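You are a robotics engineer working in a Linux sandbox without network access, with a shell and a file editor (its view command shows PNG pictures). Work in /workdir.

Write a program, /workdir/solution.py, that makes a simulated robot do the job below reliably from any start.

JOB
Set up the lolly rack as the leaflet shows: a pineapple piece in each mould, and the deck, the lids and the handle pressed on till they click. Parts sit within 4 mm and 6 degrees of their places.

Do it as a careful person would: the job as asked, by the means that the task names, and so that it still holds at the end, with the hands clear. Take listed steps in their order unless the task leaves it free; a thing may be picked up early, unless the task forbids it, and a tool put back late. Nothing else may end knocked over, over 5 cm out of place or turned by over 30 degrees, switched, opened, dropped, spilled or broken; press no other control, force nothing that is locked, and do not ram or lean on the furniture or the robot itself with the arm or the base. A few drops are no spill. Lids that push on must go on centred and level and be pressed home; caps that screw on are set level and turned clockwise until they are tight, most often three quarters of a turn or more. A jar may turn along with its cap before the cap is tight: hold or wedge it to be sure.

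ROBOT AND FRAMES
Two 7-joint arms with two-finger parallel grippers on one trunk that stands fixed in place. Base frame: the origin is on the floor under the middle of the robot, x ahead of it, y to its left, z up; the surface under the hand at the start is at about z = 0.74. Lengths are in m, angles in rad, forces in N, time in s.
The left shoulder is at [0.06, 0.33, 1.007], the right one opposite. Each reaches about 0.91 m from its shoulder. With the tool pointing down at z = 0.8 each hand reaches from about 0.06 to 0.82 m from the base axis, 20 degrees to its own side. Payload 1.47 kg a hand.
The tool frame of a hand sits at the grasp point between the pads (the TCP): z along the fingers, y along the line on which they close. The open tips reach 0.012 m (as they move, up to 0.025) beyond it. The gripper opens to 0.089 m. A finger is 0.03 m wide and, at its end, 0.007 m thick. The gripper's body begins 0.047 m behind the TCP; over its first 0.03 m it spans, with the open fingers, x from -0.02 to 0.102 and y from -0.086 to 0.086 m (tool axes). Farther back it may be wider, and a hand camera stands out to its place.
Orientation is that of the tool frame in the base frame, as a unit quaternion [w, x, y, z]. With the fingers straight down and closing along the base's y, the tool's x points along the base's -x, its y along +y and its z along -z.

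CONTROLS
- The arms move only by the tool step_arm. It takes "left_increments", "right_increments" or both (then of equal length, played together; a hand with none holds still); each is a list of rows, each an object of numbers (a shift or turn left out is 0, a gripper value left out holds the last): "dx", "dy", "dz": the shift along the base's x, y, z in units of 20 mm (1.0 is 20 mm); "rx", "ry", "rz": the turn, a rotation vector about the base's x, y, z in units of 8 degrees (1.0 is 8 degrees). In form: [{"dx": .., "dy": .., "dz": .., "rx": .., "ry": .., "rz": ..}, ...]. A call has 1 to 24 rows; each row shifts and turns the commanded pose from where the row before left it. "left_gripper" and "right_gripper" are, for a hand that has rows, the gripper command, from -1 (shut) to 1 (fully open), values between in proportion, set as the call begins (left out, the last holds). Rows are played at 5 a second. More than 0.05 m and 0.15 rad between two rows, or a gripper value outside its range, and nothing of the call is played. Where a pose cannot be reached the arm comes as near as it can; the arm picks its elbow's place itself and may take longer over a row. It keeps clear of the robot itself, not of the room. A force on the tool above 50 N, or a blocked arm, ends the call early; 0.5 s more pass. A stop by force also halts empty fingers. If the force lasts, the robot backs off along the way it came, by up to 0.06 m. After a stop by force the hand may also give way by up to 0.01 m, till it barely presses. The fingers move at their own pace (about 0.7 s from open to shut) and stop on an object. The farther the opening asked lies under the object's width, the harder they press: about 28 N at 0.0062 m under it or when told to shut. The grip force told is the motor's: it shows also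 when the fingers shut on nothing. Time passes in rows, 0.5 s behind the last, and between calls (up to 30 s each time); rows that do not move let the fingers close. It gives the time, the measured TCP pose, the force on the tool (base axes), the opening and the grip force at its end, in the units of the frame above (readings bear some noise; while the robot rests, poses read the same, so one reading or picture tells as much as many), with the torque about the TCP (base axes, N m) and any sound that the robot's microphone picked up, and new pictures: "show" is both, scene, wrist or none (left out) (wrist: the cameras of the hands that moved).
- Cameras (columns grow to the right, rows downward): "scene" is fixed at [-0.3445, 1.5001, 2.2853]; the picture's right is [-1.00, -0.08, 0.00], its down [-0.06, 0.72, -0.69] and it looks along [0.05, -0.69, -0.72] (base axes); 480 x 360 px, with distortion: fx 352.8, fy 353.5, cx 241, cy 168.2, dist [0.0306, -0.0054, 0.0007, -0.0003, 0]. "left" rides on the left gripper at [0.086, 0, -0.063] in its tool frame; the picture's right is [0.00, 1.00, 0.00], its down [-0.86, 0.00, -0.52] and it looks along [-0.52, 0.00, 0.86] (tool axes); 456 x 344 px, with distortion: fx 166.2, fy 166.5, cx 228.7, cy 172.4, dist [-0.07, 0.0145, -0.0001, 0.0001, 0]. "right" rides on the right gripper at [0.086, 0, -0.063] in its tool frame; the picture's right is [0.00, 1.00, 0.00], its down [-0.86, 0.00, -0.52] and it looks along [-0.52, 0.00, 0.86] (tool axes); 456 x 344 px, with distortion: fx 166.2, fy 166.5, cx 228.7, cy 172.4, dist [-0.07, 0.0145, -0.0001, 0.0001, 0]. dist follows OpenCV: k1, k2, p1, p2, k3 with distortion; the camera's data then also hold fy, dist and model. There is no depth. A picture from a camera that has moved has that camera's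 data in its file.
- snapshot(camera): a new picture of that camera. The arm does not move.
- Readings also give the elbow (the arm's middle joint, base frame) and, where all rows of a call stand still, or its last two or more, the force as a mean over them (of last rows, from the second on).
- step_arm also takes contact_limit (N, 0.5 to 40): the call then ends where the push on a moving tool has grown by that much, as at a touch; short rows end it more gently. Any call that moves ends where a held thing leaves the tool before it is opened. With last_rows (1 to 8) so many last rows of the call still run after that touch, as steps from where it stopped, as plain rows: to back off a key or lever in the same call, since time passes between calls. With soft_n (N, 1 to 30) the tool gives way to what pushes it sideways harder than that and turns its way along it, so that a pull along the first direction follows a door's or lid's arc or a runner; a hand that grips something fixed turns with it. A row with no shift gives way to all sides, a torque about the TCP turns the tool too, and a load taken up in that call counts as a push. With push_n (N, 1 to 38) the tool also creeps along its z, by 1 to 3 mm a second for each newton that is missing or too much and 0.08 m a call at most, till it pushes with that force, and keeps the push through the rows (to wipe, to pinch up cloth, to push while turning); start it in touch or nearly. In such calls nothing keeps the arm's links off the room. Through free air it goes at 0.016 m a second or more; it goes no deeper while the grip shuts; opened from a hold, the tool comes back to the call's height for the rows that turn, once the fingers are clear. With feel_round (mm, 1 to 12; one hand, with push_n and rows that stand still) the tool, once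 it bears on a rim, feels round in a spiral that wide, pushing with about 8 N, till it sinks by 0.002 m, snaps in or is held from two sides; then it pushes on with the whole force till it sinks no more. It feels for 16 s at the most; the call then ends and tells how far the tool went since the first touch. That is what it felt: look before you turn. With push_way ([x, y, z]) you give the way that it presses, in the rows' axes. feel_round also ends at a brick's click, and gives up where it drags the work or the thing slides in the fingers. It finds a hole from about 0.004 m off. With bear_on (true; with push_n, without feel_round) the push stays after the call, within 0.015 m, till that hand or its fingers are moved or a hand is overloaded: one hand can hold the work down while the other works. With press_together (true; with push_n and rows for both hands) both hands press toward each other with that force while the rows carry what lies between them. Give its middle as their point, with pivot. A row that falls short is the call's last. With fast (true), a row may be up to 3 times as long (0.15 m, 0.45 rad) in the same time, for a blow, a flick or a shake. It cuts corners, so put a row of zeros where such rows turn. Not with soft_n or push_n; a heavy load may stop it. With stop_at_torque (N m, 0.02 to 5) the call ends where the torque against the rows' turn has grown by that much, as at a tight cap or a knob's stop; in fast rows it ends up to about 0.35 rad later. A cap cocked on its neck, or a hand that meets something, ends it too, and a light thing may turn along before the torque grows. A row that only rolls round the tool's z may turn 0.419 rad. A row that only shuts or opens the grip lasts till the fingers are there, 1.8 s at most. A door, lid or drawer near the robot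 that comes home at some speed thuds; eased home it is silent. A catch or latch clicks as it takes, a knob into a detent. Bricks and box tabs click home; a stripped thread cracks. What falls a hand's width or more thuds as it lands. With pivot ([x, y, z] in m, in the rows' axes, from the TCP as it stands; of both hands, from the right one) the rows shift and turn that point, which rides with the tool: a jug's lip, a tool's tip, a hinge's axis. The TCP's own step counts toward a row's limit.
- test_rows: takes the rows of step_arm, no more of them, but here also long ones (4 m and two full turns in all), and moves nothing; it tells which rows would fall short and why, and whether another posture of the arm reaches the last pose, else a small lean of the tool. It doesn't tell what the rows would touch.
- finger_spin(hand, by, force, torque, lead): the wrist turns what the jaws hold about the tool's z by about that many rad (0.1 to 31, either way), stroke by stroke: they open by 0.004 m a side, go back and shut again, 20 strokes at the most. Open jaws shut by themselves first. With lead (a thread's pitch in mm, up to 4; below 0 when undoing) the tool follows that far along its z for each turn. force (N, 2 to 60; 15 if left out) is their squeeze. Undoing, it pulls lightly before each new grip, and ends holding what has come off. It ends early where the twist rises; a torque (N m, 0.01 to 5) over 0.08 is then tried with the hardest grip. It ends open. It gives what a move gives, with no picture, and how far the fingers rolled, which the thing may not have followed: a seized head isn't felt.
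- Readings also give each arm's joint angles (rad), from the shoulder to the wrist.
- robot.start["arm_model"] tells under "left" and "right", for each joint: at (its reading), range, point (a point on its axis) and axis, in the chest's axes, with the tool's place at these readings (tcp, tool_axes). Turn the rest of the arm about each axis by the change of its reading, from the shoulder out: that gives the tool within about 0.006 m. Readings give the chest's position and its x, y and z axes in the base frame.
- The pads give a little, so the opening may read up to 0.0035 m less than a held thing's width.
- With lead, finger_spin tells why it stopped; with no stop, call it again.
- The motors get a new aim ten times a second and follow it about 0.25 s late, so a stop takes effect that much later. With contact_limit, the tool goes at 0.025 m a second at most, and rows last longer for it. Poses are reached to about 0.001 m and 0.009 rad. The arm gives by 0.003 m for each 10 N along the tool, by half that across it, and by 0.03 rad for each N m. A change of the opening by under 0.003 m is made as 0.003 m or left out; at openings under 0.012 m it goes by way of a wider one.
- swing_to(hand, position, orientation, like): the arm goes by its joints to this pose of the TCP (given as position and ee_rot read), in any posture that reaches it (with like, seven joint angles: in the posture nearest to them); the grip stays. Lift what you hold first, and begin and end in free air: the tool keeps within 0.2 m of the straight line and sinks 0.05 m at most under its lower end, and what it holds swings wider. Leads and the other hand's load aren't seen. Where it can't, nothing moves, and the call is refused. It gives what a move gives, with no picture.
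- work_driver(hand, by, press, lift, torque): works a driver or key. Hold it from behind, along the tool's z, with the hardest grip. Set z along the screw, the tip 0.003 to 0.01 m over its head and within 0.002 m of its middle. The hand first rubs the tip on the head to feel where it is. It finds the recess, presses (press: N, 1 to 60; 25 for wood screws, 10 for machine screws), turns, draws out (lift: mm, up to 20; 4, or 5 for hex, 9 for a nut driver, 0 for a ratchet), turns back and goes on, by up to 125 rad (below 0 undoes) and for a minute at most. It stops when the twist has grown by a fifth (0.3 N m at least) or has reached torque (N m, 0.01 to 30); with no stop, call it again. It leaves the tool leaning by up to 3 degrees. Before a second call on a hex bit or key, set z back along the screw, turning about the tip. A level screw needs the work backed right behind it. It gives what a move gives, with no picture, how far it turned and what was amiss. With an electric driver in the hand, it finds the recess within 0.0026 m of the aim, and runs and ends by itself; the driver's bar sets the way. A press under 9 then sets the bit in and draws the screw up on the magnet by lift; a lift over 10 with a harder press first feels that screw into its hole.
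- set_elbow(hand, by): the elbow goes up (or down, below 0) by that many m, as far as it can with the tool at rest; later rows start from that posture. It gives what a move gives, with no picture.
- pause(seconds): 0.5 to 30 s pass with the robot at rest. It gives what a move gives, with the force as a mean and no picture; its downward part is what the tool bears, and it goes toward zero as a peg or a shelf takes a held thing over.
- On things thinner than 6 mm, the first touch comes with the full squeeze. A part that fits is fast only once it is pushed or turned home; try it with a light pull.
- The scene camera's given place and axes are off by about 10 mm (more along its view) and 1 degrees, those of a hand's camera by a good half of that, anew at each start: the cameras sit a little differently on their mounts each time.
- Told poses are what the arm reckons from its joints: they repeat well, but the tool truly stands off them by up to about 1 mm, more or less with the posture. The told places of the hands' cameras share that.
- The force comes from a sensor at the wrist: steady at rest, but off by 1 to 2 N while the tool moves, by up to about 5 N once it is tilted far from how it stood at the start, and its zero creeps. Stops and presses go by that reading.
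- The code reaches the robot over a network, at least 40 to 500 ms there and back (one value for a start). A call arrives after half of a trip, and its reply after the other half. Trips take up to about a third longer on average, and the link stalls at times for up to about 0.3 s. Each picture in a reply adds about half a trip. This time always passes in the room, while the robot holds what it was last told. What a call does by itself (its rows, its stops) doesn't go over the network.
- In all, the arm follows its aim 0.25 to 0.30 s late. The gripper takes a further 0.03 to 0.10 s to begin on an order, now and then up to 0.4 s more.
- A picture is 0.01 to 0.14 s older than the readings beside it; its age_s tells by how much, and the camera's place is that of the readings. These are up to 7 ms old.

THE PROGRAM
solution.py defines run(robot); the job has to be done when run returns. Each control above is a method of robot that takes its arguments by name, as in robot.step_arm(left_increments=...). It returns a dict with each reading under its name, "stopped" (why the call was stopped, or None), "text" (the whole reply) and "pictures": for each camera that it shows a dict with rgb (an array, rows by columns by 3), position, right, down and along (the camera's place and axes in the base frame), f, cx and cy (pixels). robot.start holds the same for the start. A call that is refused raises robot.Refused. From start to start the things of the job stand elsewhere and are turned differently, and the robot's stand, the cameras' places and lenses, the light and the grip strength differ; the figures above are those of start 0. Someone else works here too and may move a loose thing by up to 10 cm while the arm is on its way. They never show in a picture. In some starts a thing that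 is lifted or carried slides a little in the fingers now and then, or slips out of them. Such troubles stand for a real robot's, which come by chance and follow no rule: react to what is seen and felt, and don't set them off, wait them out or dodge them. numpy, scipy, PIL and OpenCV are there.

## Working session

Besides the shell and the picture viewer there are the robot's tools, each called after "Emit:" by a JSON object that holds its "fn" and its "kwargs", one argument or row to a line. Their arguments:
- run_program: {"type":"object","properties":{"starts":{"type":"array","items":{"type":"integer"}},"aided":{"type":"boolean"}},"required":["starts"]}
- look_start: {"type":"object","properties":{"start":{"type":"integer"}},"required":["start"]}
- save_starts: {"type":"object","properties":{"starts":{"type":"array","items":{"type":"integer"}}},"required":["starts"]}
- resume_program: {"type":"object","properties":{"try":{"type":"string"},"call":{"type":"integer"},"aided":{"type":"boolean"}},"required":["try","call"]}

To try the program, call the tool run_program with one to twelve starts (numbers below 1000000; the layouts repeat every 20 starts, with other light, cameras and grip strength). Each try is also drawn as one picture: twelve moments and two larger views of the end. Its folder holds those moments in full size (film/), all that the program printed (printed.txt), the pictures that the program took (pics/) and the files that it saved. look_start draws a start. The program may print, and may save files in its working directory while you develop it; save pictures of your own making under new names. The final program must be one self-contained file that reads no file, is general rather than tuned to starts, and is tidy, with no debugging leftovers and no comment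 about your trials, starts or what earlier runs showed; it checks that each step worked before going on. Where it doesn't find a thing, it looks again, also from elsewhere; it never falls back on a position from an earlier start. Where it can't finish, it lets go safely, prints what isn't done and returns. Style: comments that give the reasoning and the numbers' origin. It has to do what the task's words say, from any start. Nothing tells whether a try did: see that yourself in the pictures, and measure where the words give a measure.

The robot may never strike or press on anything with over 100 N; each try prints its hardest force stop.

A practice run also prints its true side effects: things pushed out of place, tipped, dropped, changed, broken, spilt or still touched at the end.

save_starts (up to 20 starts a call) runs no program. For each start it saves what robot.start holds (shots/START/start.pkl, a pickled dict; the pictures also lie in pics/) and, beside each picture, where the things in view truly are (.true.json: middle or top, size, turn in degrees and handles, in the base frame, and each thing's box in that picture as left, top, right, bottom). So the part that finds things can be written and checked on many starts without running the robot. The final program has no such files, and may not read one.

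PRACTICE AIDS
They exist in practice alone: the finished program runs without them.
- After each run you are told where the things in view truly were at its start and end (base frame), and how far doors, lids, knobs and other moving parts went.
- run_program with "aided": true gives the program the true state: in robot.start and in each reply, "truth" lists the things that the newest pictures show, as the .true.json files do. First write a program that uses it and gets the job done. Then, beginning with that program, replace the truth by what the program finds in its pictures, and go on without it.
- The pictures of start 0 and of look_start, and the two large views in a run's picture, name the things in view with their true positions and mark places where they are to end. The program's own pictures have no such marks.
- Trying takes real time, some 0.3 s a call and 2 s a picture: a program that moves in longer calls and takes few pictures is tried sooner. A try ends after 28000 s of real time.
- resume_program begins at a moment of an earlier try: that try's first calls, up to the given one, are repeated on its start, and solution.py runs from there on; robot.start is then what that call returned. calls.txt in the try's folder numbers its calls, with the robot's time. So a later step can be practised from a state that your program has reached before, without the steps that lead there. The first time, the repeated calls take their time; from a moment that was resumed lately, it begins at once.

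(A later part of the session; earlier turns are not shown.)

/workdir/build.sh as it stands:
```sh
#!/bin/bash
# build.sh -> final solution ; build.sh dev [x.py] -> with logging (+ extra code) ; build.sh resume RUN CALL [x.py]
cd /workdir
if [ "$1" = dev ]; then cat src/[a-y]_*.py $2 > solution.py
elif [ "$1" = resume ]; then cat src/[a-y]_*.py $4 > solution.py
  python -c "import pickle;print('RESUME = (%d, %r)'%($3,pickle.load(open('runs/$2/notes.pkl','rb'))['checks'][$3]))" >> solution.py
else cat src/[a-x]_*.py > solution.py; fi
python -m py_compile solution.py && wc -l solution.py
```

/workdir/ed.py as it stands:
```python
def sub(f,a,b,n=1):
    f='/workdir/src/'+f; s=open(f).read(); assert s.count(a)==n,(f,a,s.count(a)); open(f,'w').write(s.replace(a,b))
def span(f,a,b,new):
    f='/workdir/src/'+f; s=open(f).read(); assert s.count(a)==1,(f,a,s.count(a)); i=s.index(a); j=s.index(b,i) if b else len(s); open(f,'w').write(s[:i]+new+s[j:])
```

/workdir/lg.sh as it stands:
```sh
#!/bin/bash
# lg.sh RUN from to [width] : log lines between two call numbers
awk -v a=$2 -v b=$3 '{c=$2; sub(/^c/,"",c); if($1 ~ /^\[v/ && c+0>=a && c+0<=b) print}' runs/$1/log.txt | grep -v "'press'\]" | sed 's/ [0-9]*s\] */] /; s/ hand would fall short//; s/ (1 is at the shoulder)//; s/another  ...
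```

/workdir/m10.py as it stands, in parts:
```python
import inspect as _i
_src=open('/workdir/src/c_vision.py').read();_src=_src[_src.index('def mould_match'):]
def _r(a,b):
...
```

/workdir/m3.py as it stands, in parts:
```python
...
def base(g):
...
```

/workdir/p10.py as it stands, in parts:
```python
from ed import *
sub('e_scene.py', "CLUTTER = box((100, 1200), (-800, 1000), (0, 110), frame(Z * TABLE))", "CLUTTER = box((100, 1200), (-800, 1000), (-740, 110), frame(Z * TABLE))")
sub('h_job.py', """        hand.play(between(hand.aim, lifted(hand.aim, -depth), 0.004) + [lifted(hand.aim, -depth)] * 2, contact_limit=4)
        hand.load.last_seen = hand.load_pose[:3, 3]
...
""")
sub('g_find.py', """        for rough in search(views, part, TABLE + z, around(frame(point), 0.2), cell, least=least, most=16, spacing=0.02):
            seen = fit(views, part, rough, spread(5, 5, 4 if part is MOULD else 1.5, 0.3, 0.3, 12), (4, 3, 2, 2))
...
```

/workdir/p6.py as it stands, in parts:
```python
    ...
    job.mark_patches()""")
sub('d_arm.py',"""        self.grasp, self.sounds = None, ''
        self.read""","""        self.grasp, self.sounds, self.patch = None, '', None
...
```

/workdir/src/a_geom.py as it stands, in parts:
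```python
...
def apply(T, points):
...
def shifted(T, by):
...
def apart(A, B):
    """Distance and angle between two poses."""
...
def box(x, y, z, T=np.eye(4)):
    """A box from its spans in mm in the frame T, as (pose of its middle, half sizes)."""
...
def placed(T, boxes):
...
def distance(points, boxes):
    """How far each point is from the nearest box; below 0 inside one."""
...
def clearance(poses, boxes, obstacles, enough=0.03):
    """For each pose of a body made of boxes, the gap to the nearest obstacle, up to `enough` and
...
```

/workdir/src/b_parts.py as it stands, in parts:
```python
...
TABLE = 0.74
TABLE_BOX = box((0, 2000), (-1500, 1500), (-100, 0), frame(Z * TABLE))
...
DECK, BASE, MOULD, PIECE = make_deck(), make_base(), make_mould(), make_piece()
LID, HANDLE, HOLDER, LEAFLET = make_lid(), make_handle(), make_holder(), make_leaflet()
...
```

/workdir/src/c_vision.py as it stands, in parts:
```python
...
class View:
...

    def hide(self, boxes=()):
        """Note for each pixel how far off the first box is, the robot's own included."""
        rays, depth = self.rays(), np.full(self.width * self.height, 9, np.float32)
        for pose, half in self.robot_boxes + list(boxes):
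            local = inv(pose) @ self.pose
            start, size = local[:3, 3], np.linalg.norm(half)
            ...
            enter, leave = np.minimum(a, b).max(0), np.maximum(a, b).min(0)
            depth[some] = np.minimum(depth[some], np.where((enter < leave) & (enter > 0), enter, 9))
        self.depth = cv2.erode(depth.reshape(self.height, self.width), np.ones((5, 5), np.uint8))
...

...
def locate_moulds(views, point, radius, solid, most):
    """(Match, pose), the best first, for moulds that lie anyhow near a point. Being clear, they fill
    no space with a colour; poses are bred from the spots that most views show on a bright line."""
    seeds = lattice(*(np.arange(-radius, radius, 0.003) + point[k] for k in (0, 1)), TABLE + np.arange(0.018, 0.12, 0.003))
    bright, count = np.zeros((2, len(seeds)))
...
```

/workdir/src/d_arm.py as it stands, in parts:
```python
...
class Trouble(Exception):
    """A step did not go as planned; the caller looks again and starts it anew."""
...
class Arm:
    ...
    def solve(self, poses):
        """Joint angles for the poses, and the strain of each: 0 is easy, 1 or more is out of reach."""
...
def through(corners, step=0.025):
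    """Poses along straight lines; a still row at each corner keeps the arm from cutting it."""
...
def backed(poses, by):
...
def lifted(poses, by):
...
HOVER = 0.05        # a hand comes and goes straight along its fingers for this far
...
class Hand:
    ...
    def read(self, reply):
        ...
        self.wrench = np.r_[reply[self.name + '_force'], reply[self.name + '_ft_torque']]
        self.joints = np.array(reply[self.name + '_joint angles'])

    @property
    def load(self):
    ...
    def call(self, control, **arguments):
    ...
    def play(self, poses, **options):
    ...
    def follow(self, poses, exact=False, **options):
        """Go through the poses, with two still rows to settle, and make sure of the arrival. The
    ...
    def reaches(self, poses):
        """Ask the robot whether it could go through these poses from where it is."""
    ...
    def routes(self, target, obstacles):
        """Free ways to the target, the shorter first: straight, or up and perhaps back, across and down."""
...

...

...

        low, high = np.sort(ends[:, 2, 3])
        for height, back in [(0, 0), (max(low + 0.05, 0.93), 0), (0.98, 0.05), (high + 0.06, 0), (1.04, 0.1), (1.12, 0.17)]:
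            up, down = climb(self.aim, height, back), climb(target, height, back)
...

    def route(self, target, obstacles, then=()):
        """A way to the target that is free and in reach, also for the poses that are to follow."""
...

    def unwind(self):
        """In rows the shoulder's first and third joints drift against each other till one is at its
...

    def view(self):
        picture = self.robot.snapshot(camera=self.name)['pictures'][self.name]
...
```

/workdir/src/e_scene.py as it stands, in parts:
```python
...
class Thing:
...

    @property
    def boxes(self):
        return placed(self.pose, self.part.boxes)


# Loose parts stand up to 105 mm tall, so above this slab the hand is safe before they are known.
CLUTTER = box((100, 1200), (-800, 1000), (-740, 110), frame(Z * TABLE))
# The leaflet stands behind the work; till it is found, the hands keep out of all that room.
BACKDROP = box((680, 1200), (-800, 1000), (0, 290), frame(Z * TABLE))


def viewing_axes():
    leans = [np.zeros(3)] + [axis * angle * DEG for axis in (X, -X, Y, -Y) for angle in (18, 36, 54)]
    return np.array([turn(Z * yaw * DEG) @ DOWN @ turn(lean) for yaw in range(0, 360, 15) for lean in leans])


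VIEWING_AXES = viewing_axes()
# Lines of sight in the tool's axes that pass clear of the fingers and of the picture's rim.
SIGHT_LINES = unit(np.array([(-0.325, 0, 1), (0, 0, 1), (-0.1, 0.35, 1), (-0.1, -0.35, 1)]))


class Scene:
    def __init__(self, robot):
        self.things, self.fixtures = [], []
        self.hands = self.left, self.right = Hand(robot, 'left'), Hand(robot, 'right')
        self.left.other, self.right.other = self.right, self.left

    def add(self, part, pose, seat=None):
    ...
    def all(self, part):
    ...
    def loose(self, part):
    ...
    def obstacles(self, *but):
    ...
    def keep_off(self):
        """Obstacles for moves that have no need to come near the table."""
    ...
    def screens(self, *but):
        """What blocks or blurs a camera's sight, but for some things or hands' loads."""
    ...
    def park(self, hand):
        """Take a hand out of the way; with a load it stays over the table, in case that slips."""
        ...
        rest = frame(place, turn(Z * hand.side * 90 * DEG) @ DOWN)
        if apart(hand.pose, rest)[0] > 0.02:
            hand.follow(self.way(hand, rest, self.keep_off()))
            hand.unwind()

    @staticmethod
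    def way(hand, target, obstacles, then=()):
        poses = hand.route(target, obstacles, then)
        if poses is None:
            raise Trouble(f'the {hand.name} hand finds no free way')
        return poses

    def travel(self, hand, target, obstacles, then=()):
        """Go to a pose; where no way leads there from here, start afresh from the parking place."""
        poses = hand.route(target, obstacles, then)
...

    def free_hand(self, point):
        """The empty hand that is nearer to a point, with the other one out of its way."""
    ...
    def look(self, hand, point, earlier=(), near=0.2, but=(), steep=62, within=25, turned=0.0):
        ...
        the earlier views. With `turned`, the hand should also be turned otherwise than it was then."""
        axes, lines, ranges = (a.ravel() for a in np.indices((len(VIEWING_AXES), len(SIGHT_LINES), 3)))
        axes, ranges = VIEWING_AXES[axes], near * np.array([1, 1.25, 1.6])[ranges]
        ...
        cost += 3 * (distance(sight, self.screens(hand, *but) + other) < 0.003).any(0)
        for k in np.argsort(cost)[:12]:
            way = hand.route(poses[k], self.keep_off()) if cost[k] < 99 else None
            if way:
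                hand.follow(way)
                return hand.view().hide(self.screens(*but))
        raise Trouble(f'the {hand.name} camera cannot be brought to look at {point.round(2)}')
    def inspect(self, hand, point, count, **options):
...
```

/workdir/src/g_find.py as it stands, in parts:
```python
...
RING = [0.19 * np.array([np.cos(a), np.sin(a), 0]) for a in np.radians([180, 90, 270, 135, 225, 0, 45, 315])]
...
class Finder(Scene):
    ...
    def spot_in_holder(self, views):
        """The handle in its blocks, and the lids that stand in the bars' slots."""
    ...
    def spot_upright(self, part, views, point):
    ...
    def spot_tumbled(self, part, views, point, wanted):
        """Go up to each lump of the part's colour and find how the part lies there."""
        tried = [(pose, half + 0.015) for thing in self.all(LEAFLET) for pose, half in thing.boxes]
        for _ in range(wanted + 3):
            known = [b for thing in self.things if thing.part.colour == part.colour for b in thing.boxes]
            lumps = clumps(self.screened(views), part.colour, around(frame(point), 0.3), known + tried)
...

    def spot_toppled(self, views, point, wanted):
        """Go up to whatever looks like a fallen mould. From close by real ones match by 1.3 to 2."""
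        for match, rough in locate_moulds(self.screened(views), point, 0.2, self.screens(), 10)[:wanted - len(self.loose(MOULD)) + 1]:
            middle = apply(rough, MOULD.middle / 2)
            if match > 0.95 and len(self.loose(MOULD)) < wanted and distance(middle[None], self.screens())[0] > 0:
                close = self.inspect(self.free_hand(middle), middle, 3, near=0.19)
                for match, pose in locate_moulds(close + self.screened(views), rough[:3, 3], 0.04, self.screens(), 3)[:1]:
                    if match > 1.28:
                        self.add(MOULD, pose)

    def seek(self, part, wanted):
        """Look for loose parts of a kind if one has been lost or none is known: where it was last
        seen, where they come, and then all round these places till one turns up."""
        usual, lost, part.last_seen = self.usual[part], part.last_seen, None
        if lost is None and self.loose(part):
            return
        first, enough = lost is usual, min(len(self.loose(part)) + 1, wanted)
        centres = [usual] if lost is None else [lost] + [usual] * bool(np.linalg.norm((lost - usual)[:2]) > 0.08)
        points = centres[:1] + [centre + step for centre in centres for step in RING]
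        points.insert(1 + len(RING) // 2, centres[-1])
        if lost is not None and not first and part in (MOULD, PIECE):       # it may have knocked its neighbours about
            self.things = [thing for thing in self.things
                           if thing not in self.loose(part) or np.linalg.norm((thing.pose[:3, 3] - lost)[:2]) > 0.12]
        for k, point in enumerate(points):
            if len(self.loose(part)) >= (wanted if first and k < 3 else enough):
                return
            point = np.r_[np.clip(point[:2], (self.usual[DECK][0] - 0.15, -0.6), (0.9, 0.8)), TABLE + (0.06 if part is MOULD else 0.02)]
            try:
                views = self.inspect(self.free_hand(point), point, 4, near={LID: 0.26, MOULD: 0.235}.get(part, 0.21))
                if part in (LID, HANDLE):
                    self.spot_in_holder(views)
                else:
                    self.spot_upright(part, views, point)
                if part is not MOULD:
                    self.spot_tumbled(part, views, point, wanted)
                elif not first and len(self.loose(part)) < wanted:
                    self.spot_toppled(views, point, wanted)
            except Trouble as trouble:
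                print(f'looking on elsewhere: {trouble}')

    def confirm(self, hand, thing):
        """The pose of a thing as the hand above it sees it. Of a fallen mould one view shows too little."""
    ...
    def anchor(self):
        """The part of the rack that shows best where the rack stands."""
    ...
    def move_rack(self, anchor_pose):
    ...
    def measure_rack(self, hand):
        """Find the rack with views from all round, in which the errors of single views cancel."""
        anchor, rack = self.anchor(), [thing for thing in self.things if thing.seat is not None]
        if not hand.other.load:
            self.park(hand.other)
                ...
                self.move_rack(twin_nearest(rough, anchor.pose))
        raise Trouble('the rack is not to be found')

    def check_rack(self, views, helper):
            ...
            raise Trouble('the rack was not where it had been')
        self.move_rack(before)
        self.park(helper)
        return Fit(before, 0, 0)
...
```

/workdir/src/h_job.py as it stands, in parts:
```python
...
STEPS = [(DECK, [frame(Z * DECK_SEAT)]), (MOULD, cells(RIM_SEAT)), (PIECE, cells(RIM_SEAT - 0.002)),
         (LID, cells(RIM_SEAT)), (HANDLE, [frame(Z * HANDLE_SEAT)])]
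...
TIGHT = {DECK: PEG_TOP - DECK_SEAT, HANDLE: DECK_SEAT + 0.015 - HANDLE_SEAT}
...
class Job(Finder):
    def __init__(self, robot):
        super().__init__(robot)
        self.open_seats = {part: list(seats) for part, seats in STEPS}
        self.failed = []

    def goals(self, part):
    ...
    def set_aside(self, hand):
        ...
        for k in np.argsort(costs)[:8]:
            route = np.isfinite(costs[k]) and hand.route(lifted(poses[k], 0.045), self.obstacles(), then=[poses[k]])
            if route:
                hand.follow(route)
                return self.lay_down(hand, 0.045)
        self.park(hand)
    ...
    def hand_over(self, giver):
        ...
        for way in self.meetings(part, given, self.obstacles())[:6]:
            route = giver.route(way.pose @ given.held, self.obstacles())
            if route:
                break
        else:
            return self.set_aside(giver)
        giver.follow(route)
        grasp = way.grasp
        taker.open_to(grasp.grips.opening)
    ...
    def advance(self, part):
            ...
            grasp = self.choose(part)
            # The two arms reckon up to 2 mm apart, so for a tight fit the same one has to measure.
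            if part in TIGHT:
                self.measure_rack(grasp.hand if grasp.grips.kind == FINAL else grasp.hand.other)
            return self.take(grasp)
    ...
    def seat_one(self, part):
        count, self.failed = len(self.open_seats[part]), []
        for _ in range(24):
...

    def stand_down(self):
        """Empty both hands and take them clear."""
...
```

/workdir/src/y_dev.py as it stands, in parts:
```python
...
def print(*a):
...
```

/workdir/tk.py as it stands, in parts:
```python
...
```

```bash
cd /workdir && grep -l "finds no free way" runs/02[01]_*/log.txt runs/019*/log.txt; cat > p12.py <<'EOF'
from ed import *
# 1. flipped wrist
span('d_arm.py','    def unwind(self):','    def view(self):','''    @property
    def cramped(self):
        """Rows that pass near a straight wrist can leave it bent backwards, where little is in reach."""
        return self.joints[5] < -0.3 and self.arm.solve([self.pose])[0][0, 5] > 0

    def rise(self):
        """Feel the way back along the fingers and up to where a swing clears the rack and the leaflet."""
        back = backed(self.aim, HOVER)
        up = lifted(back, max(1.05 - back[2, 3], 0))
        self.play(through([self.aim, back, up, shifted(up, X * min(0.45 - up[0, 3], 0))]), contact_limit=10)
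        if self.pose[2, 3] < 1.0:
            raise Trouble(f'the {self.name} hand finds no free way')

    def swing(self, pose):
        """In rows the shoulder's first and third joints drift against each other till one is at its
        end. A swing, in free air, brings the easy posture back."""
        easy = self.arm.solve([pose])[0][0]
        if np.abs(easy - self.joints).max() > 0.9 or apart(pose, self.pose)[0] > 0.02:
            x, y, z, w = Rotation.from_matrix(pose[:3, :3]).as_quat().tolist()
            self.call(self.robot.swing_to, hand=self.name, position=pose[:3, 3].tolist(), orientation=[w, x, y, z], like=easy.tolist())
            self.aim = self.pose

''')
sub('d_arm.py',"        self.joints = np.array(reply[self.name + '_joint angles'])\n","        self.joints, self.clock = np.array(reply[self.name + '_joint angles']), reply['clock']\n")
sub('d_arm.py',"[(0, 0), (max(low + 0.05, 0.93), 0), (0.98, 0.05), (high + 0.06, 0), (1.04, 0.1), (1.12, 0.17)]:",
 "[(0, 0), (high + 0.012, 0), (max(low + 0.05, 0.93), 0), (0.98, 0.05), (high + 0.06, 0), (1.04, 0.1), (1.12, 0.17)]:")
span('e_scene.py',"        if apart(hand.pose, rest)[0] > 0.02:","    def free_hand(",'''        if apart(hand.pose, rest)[0] > 0.02:
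            if not hand.go(rest, self.keep_off()):
                hand.rise()
            hand.swing(rest)

    def travel(self, hand, target, obstacles, then=()):
        """Go to a pose; where no way leads there from here, start afresh from the parking place."""
        if hand.cramped or not hand.go(target, obstacles, then):
            self.park(hand)
            if not hand.go(target, obstacles, then):
                raise Trouble(f'the {hand.name} hand finds no free way')

''')
span('d_arm.py',"    def route(self, target, obstacles, then=()):","    @property\n    def cramped",'''    def go(self, target, obstacles, then=()):
        """Take a way to the target that is free and in reach, also for the poses that are to follow.
        Tells whether there was one."""
        for poses in self.routes(target, list(obstacles) + [TABLE_BOX] + placed(self.other.pose, self.other.boxes())):
            twist = np.unwrap(np.r_[self.joints[6], self.arm.solve(poses)[0][:, 6]])
            if np.abs(twist[1:]).max() < 3.3 and abs(twist[-1]) < np.pi and self.reaches(poses + list(then)):
                self.follow(poses)
                return True
        return False

''')
sub('e_scene.py','''            way = hand.route(poses[k], self.keep_off()) if cost[k] < 99 else None
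            if way:
                hand.follow(way)
''','''            if cost[k] < 99 and hand.go(poses[k], self.keep_off()):
''')
sub('e_scene.py','''        axes, lines, ranges = (a.ravel()''','''        if hand.cramped:
            self.park(hand)
        axes, lines, ranges = (a.ravel()''')
sub('h_job.py','''            route = np.isfinite(costs[k]) and hand.route(lifted(poses[k], 0.045), self.obstacles(), then=[poses[k]])
            if route:
                hand.follow(route)
''','''            if np.isfinite(costs[k]) and hand.go(lifted(poses[k], 0.045), self.obstacles(), then=[poses[k]]):
''')
sub('h_job.py','''            route = giver.route(way.pose @ given.held, self.obstacles())
            if route:
                break
        else:
            return self.set_aside(giver)
        giver.follow(route)
''','''            if giver.go(way.pose @ given.held, self.obstacles()):
                break
        else:
            return self.set_aside(giver)
''')
# 2. deck on the base
sub('h_job.py','''            # The two arms reckon up to 2 mm apart, so for a tight fit the same one has to measure.
            if part in TIGHT:
''','''            # The two arms reckon up to 2 mm apart, so for a tight fit the same one has to measure,
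            # unless the part has fallen on the rack and hides it.
            if part in TIGHT and clearance(grasp.thing.pose, part.boxes, self.anchor().boxes) > 0.01:
''')
sub('g_find.py',"        anchor, rack = self.anchor(), [thing for thing in self.things if thing.seat is not None]\n",
 "        anchor, before, rack = self.anchor(), self.anchor().pose, [thing for thing in self.things if thing.seat is not None]\n")
sub('g_find.py',"        raise Trouble('the rack is not to be found')","        self.move_rack(before)\n        raise Trouble('the rack is not to be found')")
# 3. toppled moulds
sub('c_vision.py','''    def hide(self, boxes=()):
        """Note for each pixel how far off the first box is, the robot's own included."""
''','''    def hide(self, boxes=(), confusing=()):
        """Note for each pixel how far off the first box is, the robot's own included. What shows
        in front of a confusing box counts as hidden, too."""
''')
sub('c_vision.py',"        for pose, half in self.robot_boxes + list(boxes):\n","        for k, (pose, half) in enumerate([*confusing, *self.robot_boxes, *boxes]):\n")
sub('c_vision.py',"np.where((enter < leave) & (enter > 0), enter, 9))","np.where((enter < leave) & (enter > 0), enter * (k >= len(confusing)), 9))")
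sub('c_vision.py',"TABLE + np.arange(0.018, 0.12, 0.003))","TABLE + np.arange(0.018, 0.18, 0.003))")
span('g_find.py',"    def spot_toppled(","    def confirm(",'''    def spot_toppled(self, views, point, wanted):
        """Go up to whatever looks like a fallen mould. From close by real ones match by 1.3 to 2 and
        chance by less, but so does a mould on the white plate: gives those doubtful finds."""
        def find(views, point, radius, most):
            lookalikes = [b for thing in self.all(MOULD) + self.all(LEAFLET) for b in thing.boxes]
            return locate_moulds([view.hide(self.screens(), lookalikes) for view in views], point, radius, self.screens(), most)

        doubtful = []
        for match, rough in find(views, point, 0.2, 10)[:wanted - len(self.loose(MOULD)) + 1]:
            middle = apply(rough, MOULD.middle / 2)
            if match > 0.85 and len(self.loose(MOULD)) < wanted and distance(middle[None], self.screens())[0] > 0:
                suspect = self.add(MOULD, rough)        # so that the hand keeps clear of it
                try:
                    close = self.inspect(self.free_hand(middle), middle, 3, near=0.19, but=[suspect])
                finally:
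                    self.things.remove(suspect)
                for match, pose in find(close + views, rough[:3, 3], 0.04, 3)[:1]:
                    if match > 1.28:
                        self.add(MOULD, pose)
                    elif match > 0.8:
                        doubtful.append((match - 0.2 * sum(apart(pose, tried.thing.pose)[0] < 0.02 for tried in self.failed), pose))
        return doubtful

    def seek(self, part, wanted):
        """Look for loose parts of a kind if one has been lost or none is known: where it was last
        seen, where they come, at the rack, and all round these places till one turns up."""
        usual, lost, part.last_seen = self.usual[part], part.last_seen, None
        if lost is None and self.loose(part):
            return
        first, centres, doubtful = lost is usual, [], []
        for centre in (lost, usual, self.base.pose[:3, 3]):
            if centre is not None and all(np.linalg.norm((centre - other)[:2]) > 0.08 for other in centres):
                centres.append(centre)
        rings = [centre + step for centre in centres for step in RING]
        enough = min(len(self.loose(part)) + 1, wanted)
        if lost is not None and not first and part in (MOULD, PIECE):       # it may have knocked its neighbours about
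            self.things = [thing for thing in self.things
                           if thing not in self.loose(part) or np.linalg.norm((thing.pose[:3, 3] - lost)[:2]) > 0.12]
        for k, point in enumerate(centres[:1] + rings[:4] + centres[1:] + rings[4:]):
            if len(self.loose(part)) >= (wanted if first and k < 3 else enough):
                return
            point = np.r_[np.clip(point[:2], (self.usual[DECK][0] - 0.15, -0.6), (0.9, 0.8)), TABLE + (0.06 if part is MOULD else 0.02)]
            try:
                views = self.inspect(self.free_hand(point), point, 4, near={LID: 0.26, MOULD: 0.235}.get(part, 0.21))
                if part in (LID, HANDLE):
                    self.spot_in_holder(views)
                else:
                    self.spot_upright(part, views, point)
                if part is not MOULD:
                    self.spot_tumbled(part, views, point, wanted)
                elif not first and len(self.loose(part)) < wanted:
                    doubtful += self.spot_toppled(views, point, wanted)
            except Trouble as trouble:
                print(f'looking on elsewhere: {trouble}')
        if doubtful and not self.loose(part):
            self.add(part, max(doubtful, key=lambda find: find[0])[1])

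''')
sub('e_scene.py',"        self.things, self.fixtures = [], []\n","        self.things, self.fixtures = [], []\n        self.failed = []        # the grasps that have not worked for the seat in hand\n")
sub('h_job.py',"for part, seats in STEPS}\n        self.failed = []\n","for part, seats in STEPS}\n")
# 4. ghost pieces
sub('g_find.py',"        for _ in range(wanted + 3):\n","        if part is PIECE:       # the deck is as yellow, and shines through the moulds\n            tried.append(box((-130, 130), (-75, 75), (0, 130), self.base.pose))\n        for _ in range(wanted + 3):\n")
# 5. limit
span('h_job.py',"        count, self.failed = len(self.open_seats[part]), []","    def stand_down(",'''        """Keep at it for 24 moves or half an hour; a part takes 2 to 5 moves if nothing goes wrong."""
        count, end, self.failed = len(self.open_seats[part]), self.left.clock + 1800, []
        for _ in range(24):
            try:
                self.advance(part)
            except Trouble as trouble:
                print(f'starting over: {trouble}')
                for hand in self.hands:
                    if hand.load:
                        hand.grasp.doubts += 1
            if len(self.open_seats[part]) < count:
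                return
            if self.left.clock > end:
                break
        raise Trouble(f'the {part.name} could not be put in')

''')
EOF
cp -r src src_bak8 && python p12.py && grep -n "\.route(\|unwind\|self.way" src/*.py; ./build.sh resume 022_start10 345; python -c "
import pickle;s=pickle.load(open('shots/0/start.pkl','rb'));print(s['clock'], list(s)[:30])"
```

```text
runs/021_start7/log.txt
2175 solution.py
0.0 ['stopped', 'text', 'clock', 'left_position', 'left_ee_rot', 'left_force', 'left_ft_torque', 'left_finger_gap', 'left_grip_force', 'left_joint angles', 'left_elbow', 'right_position', 'right_ee_rot', 'right_force', 'right_ft_torque', 'right_finger_gap', 'right_grip_force', 'right_joint angles', 'right_elbow', 'chest position', 'chest axes', 'pictures', 'arm_model']
```

```bash
cd /workdir && grep -B8 -A4 "finds no free way" runs/021_start7/log.txt | cut -c1-190
```

```text
[v117 c640 1312s] PRINT looking on elsewhere: the right camera cannot be brought to look at [ 0.52 -0.5   0.76]
[v117 c640 1312s] PRINT looking on elsewhere: the right camera cannot be brought to look at [ 0.39 -0.17  0.76]
[v117 c640 1312s] PRINT looking on elsewhere: the right camera cannot be brought to look at [ 0.48 -0.08  0.76]
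[v117 c640 1312s] PRINT looking on elsewhere: the right camera cannot be brought to look at [ 0.39 -0.44  0.76]
[v117 c640 1312s] PRINT looking on elsewhere: the right camera cannot be brought to look at [ 0.71 -0.31  0.76]
[v117 c640 1312s] PRINT looking on elsewhere: the right camera cannot be brought to look at [ 0.65 -0.17  0.76]
[v117 c640 1312s] PRINT looking on elsewhere: the right camera cannot be brought to look at [ 0.65 -0.44  0.76]
[v117 c640 1312s] PRINT looking on elsewhere: the right camera cannot be brought to look at [ 0.33 -0.08  0.76]
[v117 c640 1312s] PRINT looking on elsewhere: the right hand finds no free way
[v117 c640 1312s] PRINT looking on elsewhere: the right camera cannot be brought to look at [ 0.48 -0.27  0.76]
[v117 c640 1312s] PRINT looking on elsewhere: the right hand finds no free way
[v117 c640 1312s] PRINT looking on elsewhere: the right camera cannot be brought to look at [ 0.35 -0.22  0.76]
[v117 c640 1312s] PRINT looking on elsewhere: the right camera cannot be brought to look at [ 0.67 -0.08  0.76]
[v117 c640 1312s] PRINT looking on elsewhere: the right hand finds no free way
[v117 c640 1312s] PRINT looking on elsewhere: the right camera cannot be brought to look at [ 0.62 -0.22  0.76]
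[v117 c640 1312s] take right (524.1 -161.8 762.1 y27.8 t111.9) weak g7 w63 cost 2.3 tilt 8 out [ 0.  0. 65.]
[v118 c644 1335s]   fit#119 confirm lid (524.4 -161.5 762.2 y27.6 t111.1) [0.4, 0.1, -0.2, -0.9, -0.1, 0.4] 0.90 56
[v118 c647 1342s]    ['take', 'pinch'] right [516.5, -151.0, 784.8] F [0.2, 0.8, 1.6] [0.01, 0.18, 0.02] gap 0.0613 26.2  
```

Emit:
{"fn": "resume_program", "kwargs": {
  "try": "022_start10",
  "call": 345
}}

```text
start 10: the program ran to its end; ended at 1746 s after 706 calls; force stops 0; side effects: none; picture: runs/023_start10/film.png
truly, at the start (base frame, m): lolly rack base middle [0.658, 0.14, 0.772], turned -90.0 degrees; tall lolly mould middle [0.738, 0.532, 0.786], turned -90.0 degrees; pineapple piece middle [0.476, 0.196, 0.752], turned -82.0 degrees; tall lolly mould middle [0.738, 0.45, 0.786], turned -90.0 degrees; pineapple piece middle [0.485, 0.134, 0.752], turned 104.0 degrees; tall lolly mould middle [0.88, 0.443, 0.782], turned 76.0 degrees; pineapple piece middle [0.493, 0.08, 0.752], turned -91.0 degrees; tall lolly mould middle [0.678, 0.532, 0.786], turned -90.0 degrees; pineapple piece middle [0.518, 0.203, 0.752], turned 105.0 degrees; tall lolly mould middle [0.678, 0.45, 0.786], turned -90.0 degrees; pineapple piece middle [0.527, 0.14, 0.752], turned -83.0 degrees; tall lolly mould middle [0.808, 0.463, 0.782], turned -10.0 degrees; pineapple piece middle [0.535, 0.085, 0.752], turned 93.0 degrees; rack deck middle [0.58, 0.45, 0.754], turned -90.0 degrees; stick lid middle [0.67, -0.059, 0.792], turned -88.0 degrees; stick lid middle [0.626, -0.139, 0.774], turned -78.0 degrees
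truly, at the end (base frame, m): lolly rack base middle [0.645, 0.15, 0.772], turned -90.0 degrees; tall lolly mould middle [0.681, 0.083, 0.788], turned -90.0 degrees; tall lolly mould middle [0.609, 0.081, 0.788], turned -90.0 degrees; pineapple piece middle [0.681, 0.209, 0.762], turned 105.0 degrees; tall lolly mould middle [0.681, 0.219, 0.788], turned 90.0 degrees; pineapple piece middle [0.682, 0.088, 0.762], turned 118.0 degrees; tall lolly mould middle [0.609, 0.15, 0.788], turned -90.0 degrees; tall lolly mould middle [0.681, 0.151, 0.788], turned 90.0 degrees; tall lolly mould middle [0.609, 0.218, 0.788], turned -89.0 degrees; rack deck middle [0.645, 0.15, 0.806], turned -90.0 degrees; stick lid middle [0.609, 0.081, 0.824], turned -90.0 degrees; stick lid middle [0.681, 0.083, 0.824], turned 90.0 degrees; stick lid middle [0.609, 0.15, 0.824], turned 90.0 degrees; stick lid middle [0.609, 0.218, 0.824], turned -90.0 degrees; stick lid middle [0.681, 0.219, 0.824], turned 91.0 degrees; stick lid middle [0.681, 0.151, 0.824], turned 91.0 degrees
1746 s, 1 notes; last: The rack is set up.
```

```bash
cd /workdir; ./lg.sh 023_start10 345 400 150 | head -24; echo ....; ./lg.sh 021_start7 590 640 170 | grep -v "looking on elsewhere" | tail -22; python tk.py 021_start7 625 642 | tail -5
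```

```text
[v-1 c345] advance deck open 1 known 1  CHECKPOINT 345
[v-1 c345] take left (658.8 139.8 800.1 y90.0 t179.9) weak g1 w6 cost 4.1 tilt 71 out [ 0.  0. 40.]
[v-1 c348] swing right [-0.6, -0.5, -0.0, 2.2, 0.0, 1.5, -2.1] [-0.6, -0.5, 0.0, 2.2, 0.0, 1.5, -2.1] 
[v0 c353] fit#0 confirm deck (658.4 138.9 800.0 y89.7 t179.9) [-0.9, -0.4, 0.0, 0.0, 0.0, 0.3] 0.81 38
[v0 c358] ['take', 'pinch'] left [581.0, 97.4, 807.6] F [-1.0, 0.7, 2.5] [-0.42, -0.27, 0.13] gap 0.0099 27.7  
[v0 c359] advance deck open 1 known 0  CHECKPOINT 359
[v0 c359] hand_over left
[v0 c359] set_aside left deck
[v0 c362] let_go (529.0 450.9 787.0 y90.4 t179.4)
[v0 c364] advance deck open 1 known 0  CHECKPOINT 364
[v4 c381] fit#1 spot_upright deck (532.4 464.2 751.7 y-117.1 t0.1) [-0.8, -1.2, 7.7, 0.1, 0.0, 2.9] 0.99 795
[v4 c381] fit#2 spot_upright deck (563.3 524.7 751.8 y-117.1 t0.1) [4.7, -3.8, 7.8, 0.0, 0.0, 2.9] 0.64 489
[v4 c381] fit#3 spot_upright deck (501.4 403.6 751.6 y-117.1 t0.1) [-2.8, 3.5, 7.6, 0.1, 0.1, 2.9] 0.67 473
[v4 c381] fit#4 spot_upright deck (470.0 341.5 751.0 y-116.9 t0.3) [-4.8, -5.5, 7.0, -0.0, 0.3, -2.9] 0.31 186
[v4 c381] fit#5 spot_upright deck (598.6 593.6 750.9 y-117.1 t0.3) [0.9, -6.9, 6.9, 0.0, -0.3, 2.9] 0.27 185
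[v4 c381] fit#10 spot_upright deck (533.3 464.2 751.1 y-116.5 t0.2) [8.7, -17.9, 7.1, -0.1, 0.2, -8.5] 0.47 383
[v8 c395] fit#17 measure_rack base (666.5 121.4 740.4 y-90.3 t0.0) [3.5, 2.0, 0.0, 0.0, -0.0, -0.3] 0.01 5
....
[v114 c608] fit#112 check_load lid (523.1 -85.0 933.1 y179.4 t49.3) [-0.5, 0.2, 0.5, -0.2, -1.5, -0.1] 0.91 92
[v114 c608] fit#113 check_load lid (523.1 -84.9 933.2 y179.2 t49.2) [-0.5, 0.1, 0.6, -0.2, -1.5, -0.2] 0.90 90
[v114 c608] fit#114 check_load lid (523.1 -85.0 933.2 y179.2 t49.2) [-8.6, 0.1, 1.7, -0.2, 13.5, -0.2] 0.90 91
[v114 c608] fit#115 check_load lid (527.1 -89.3 930.0 y-162.5 t56.2) [5.3, 0.5, -4.8, 3.2, 6.1, 0.8] 0.41 42
[v114 c608] advance lid open 3 known 2  CHECKPOINT 608
[v114 c608] put left (512.7 266.8 831.5 y92.1 t0.1) tilt 1
[v115 c614] fit#116 check_rack deck (550.7 200.8 796.6 y-88.0 t0.1) [-0.7, -0.4, -0.0, -0.0, 0.0, -0.1] 1.00 18
[v115 c617] probe (513.7 266.5 833.2 y91.9 t0.2) lag [1.0, -0.5, -0.2, -0.1, 0.2, -0.2] stop
[v115 c617] press (514.0 267.9 864.6 y-88.1 t178.3) part at (513.7 266.5 833.2 y91.9 t0.2) idle [ 0.1   0.1  -0.6  -0.02  0.    0.  ]
[v115 c622] let_go (511.6 267.3 832.1 y91.9 t0.8)
[v116 c625] fit#117 sits lid (511.6 266.8 831.2 y91.9 t0.2) [0.1, 1.1, -0.2, -0.2, 0.0, -0.1] 1.00 53
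[v116 c625] advance lid open 2 known 2  CHECKPOINT 625
[v116 c625] take right (604.8 -192.9 762.4 y-45.1 t93.3) weak g7 w79 cost 1.9 tilt 12 out [ 0.  0. 65.]
[v117 c631] fit#118 confirm lid (605.0 -192.2 761.6 y-44.7 t94.8) [-0.4, 0.7, 0.7, -1.4, -0.4, 0.5] 0.85 77
[v117 c635] ['take', 'pinch'] right [597.4, -197.4, 772.5] F [1.4, 0.5, 4.6] [-0.02, 0.1, 0.02] gap 0.0776 25.8  
[v117 c636] advance lid open 2 known 1  CHECKPOINT 636
[v117 c636] hand_over right
[v117 c636] set_aside right lid
[v117 c639] ['hand_over', 'lay_down'] right [512.3, -310.7, 767.1] F [0.6, 0.1, 2.3] [-0.06, 0.15, 0.0] gap 0.0549 25.8 stopped in row 14 (right hand): the held 
[v117 c639] PRINT starting over: the lid slipped from the right hand
[v117 c639] advance lid open 2 known 1  CHECKPOINT 639
[v117 c640] take right (524.1 -161.8 762.1 y27.8 t111.9) weak g7 w63 cost 2.3 tilt 8 out [ 0.  0. 65.]
636 right [ 596.7 -197.5  834.6] z [ 19.  -3. -98.] y [-36. -93.  -4.] F [0.9, 0.4, 1.0] gap 0.0773 elb [0.17, -0.174, 1.2349]
638 right [ 511.8 -311.1  810.8] z [ 22.  -3. -97.] y [-37. -93.  -6.] F [0.9, 0.4, 1.0] gap 0.0773 elb [0.148, -0.381, 1.287]
639 right [ 512.3 -310.7  767.1] z [ 22.  -3. -97.] y [-36. -93.  -6.] F [0.6, 0.1, 2.3] gap 0.0549 elb [0.184, -0.399, 1.2691]
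640 right [ 512.3 -310.7  767.1] z [ 22.  -3. -97.] y [-37. -93.  -6.] F [0.7, 0.2, 1.4] gap 0.0888 elb [0.184, -0.399, 1.2691]
641 right [ 512.3 -310.7  767.1] z [ 22.  -3. -97.] y [-37. -93.  -6.] F [0.6, 0.2, 1.3] gap 0.072 elb [0.184, -0.399, 1.2691]
```

```bash
cd /workdir && cat > p13.py <<'EOF'
from ed import *
sub('e_scene.py','''        if hand.cramped:
            self.park(hand)
        axes, lines''','''        axes, lines''')
sub('e_scene.py','''        for k in np.argsort(cost)[:12]:
            if cost[k] < 99 and hand.go(poses[k], self.keep_off()):
                return hand.view().hide(self.screens(*but))
''','''        best = [poses[k] for k in np.argsort(cost)[:12] if cost[k] < 99]
        for _ in range(2 if best else 0):
            if not hand.cramped and any(hand.go(pose, self.keep_off()) for pose in best):
                return hand.view().hide(self.screens(*but))
            self.park(hand)
''')
EOF
python p13.py && cat > x7.py <<'EOF'
KINDS = (MOULD, HANDLE); SEED = 7
EOF
cat x7.py x6.py > x7full.py && ./build.sh dev x7full.py
```

```text
2240 solution.py
```

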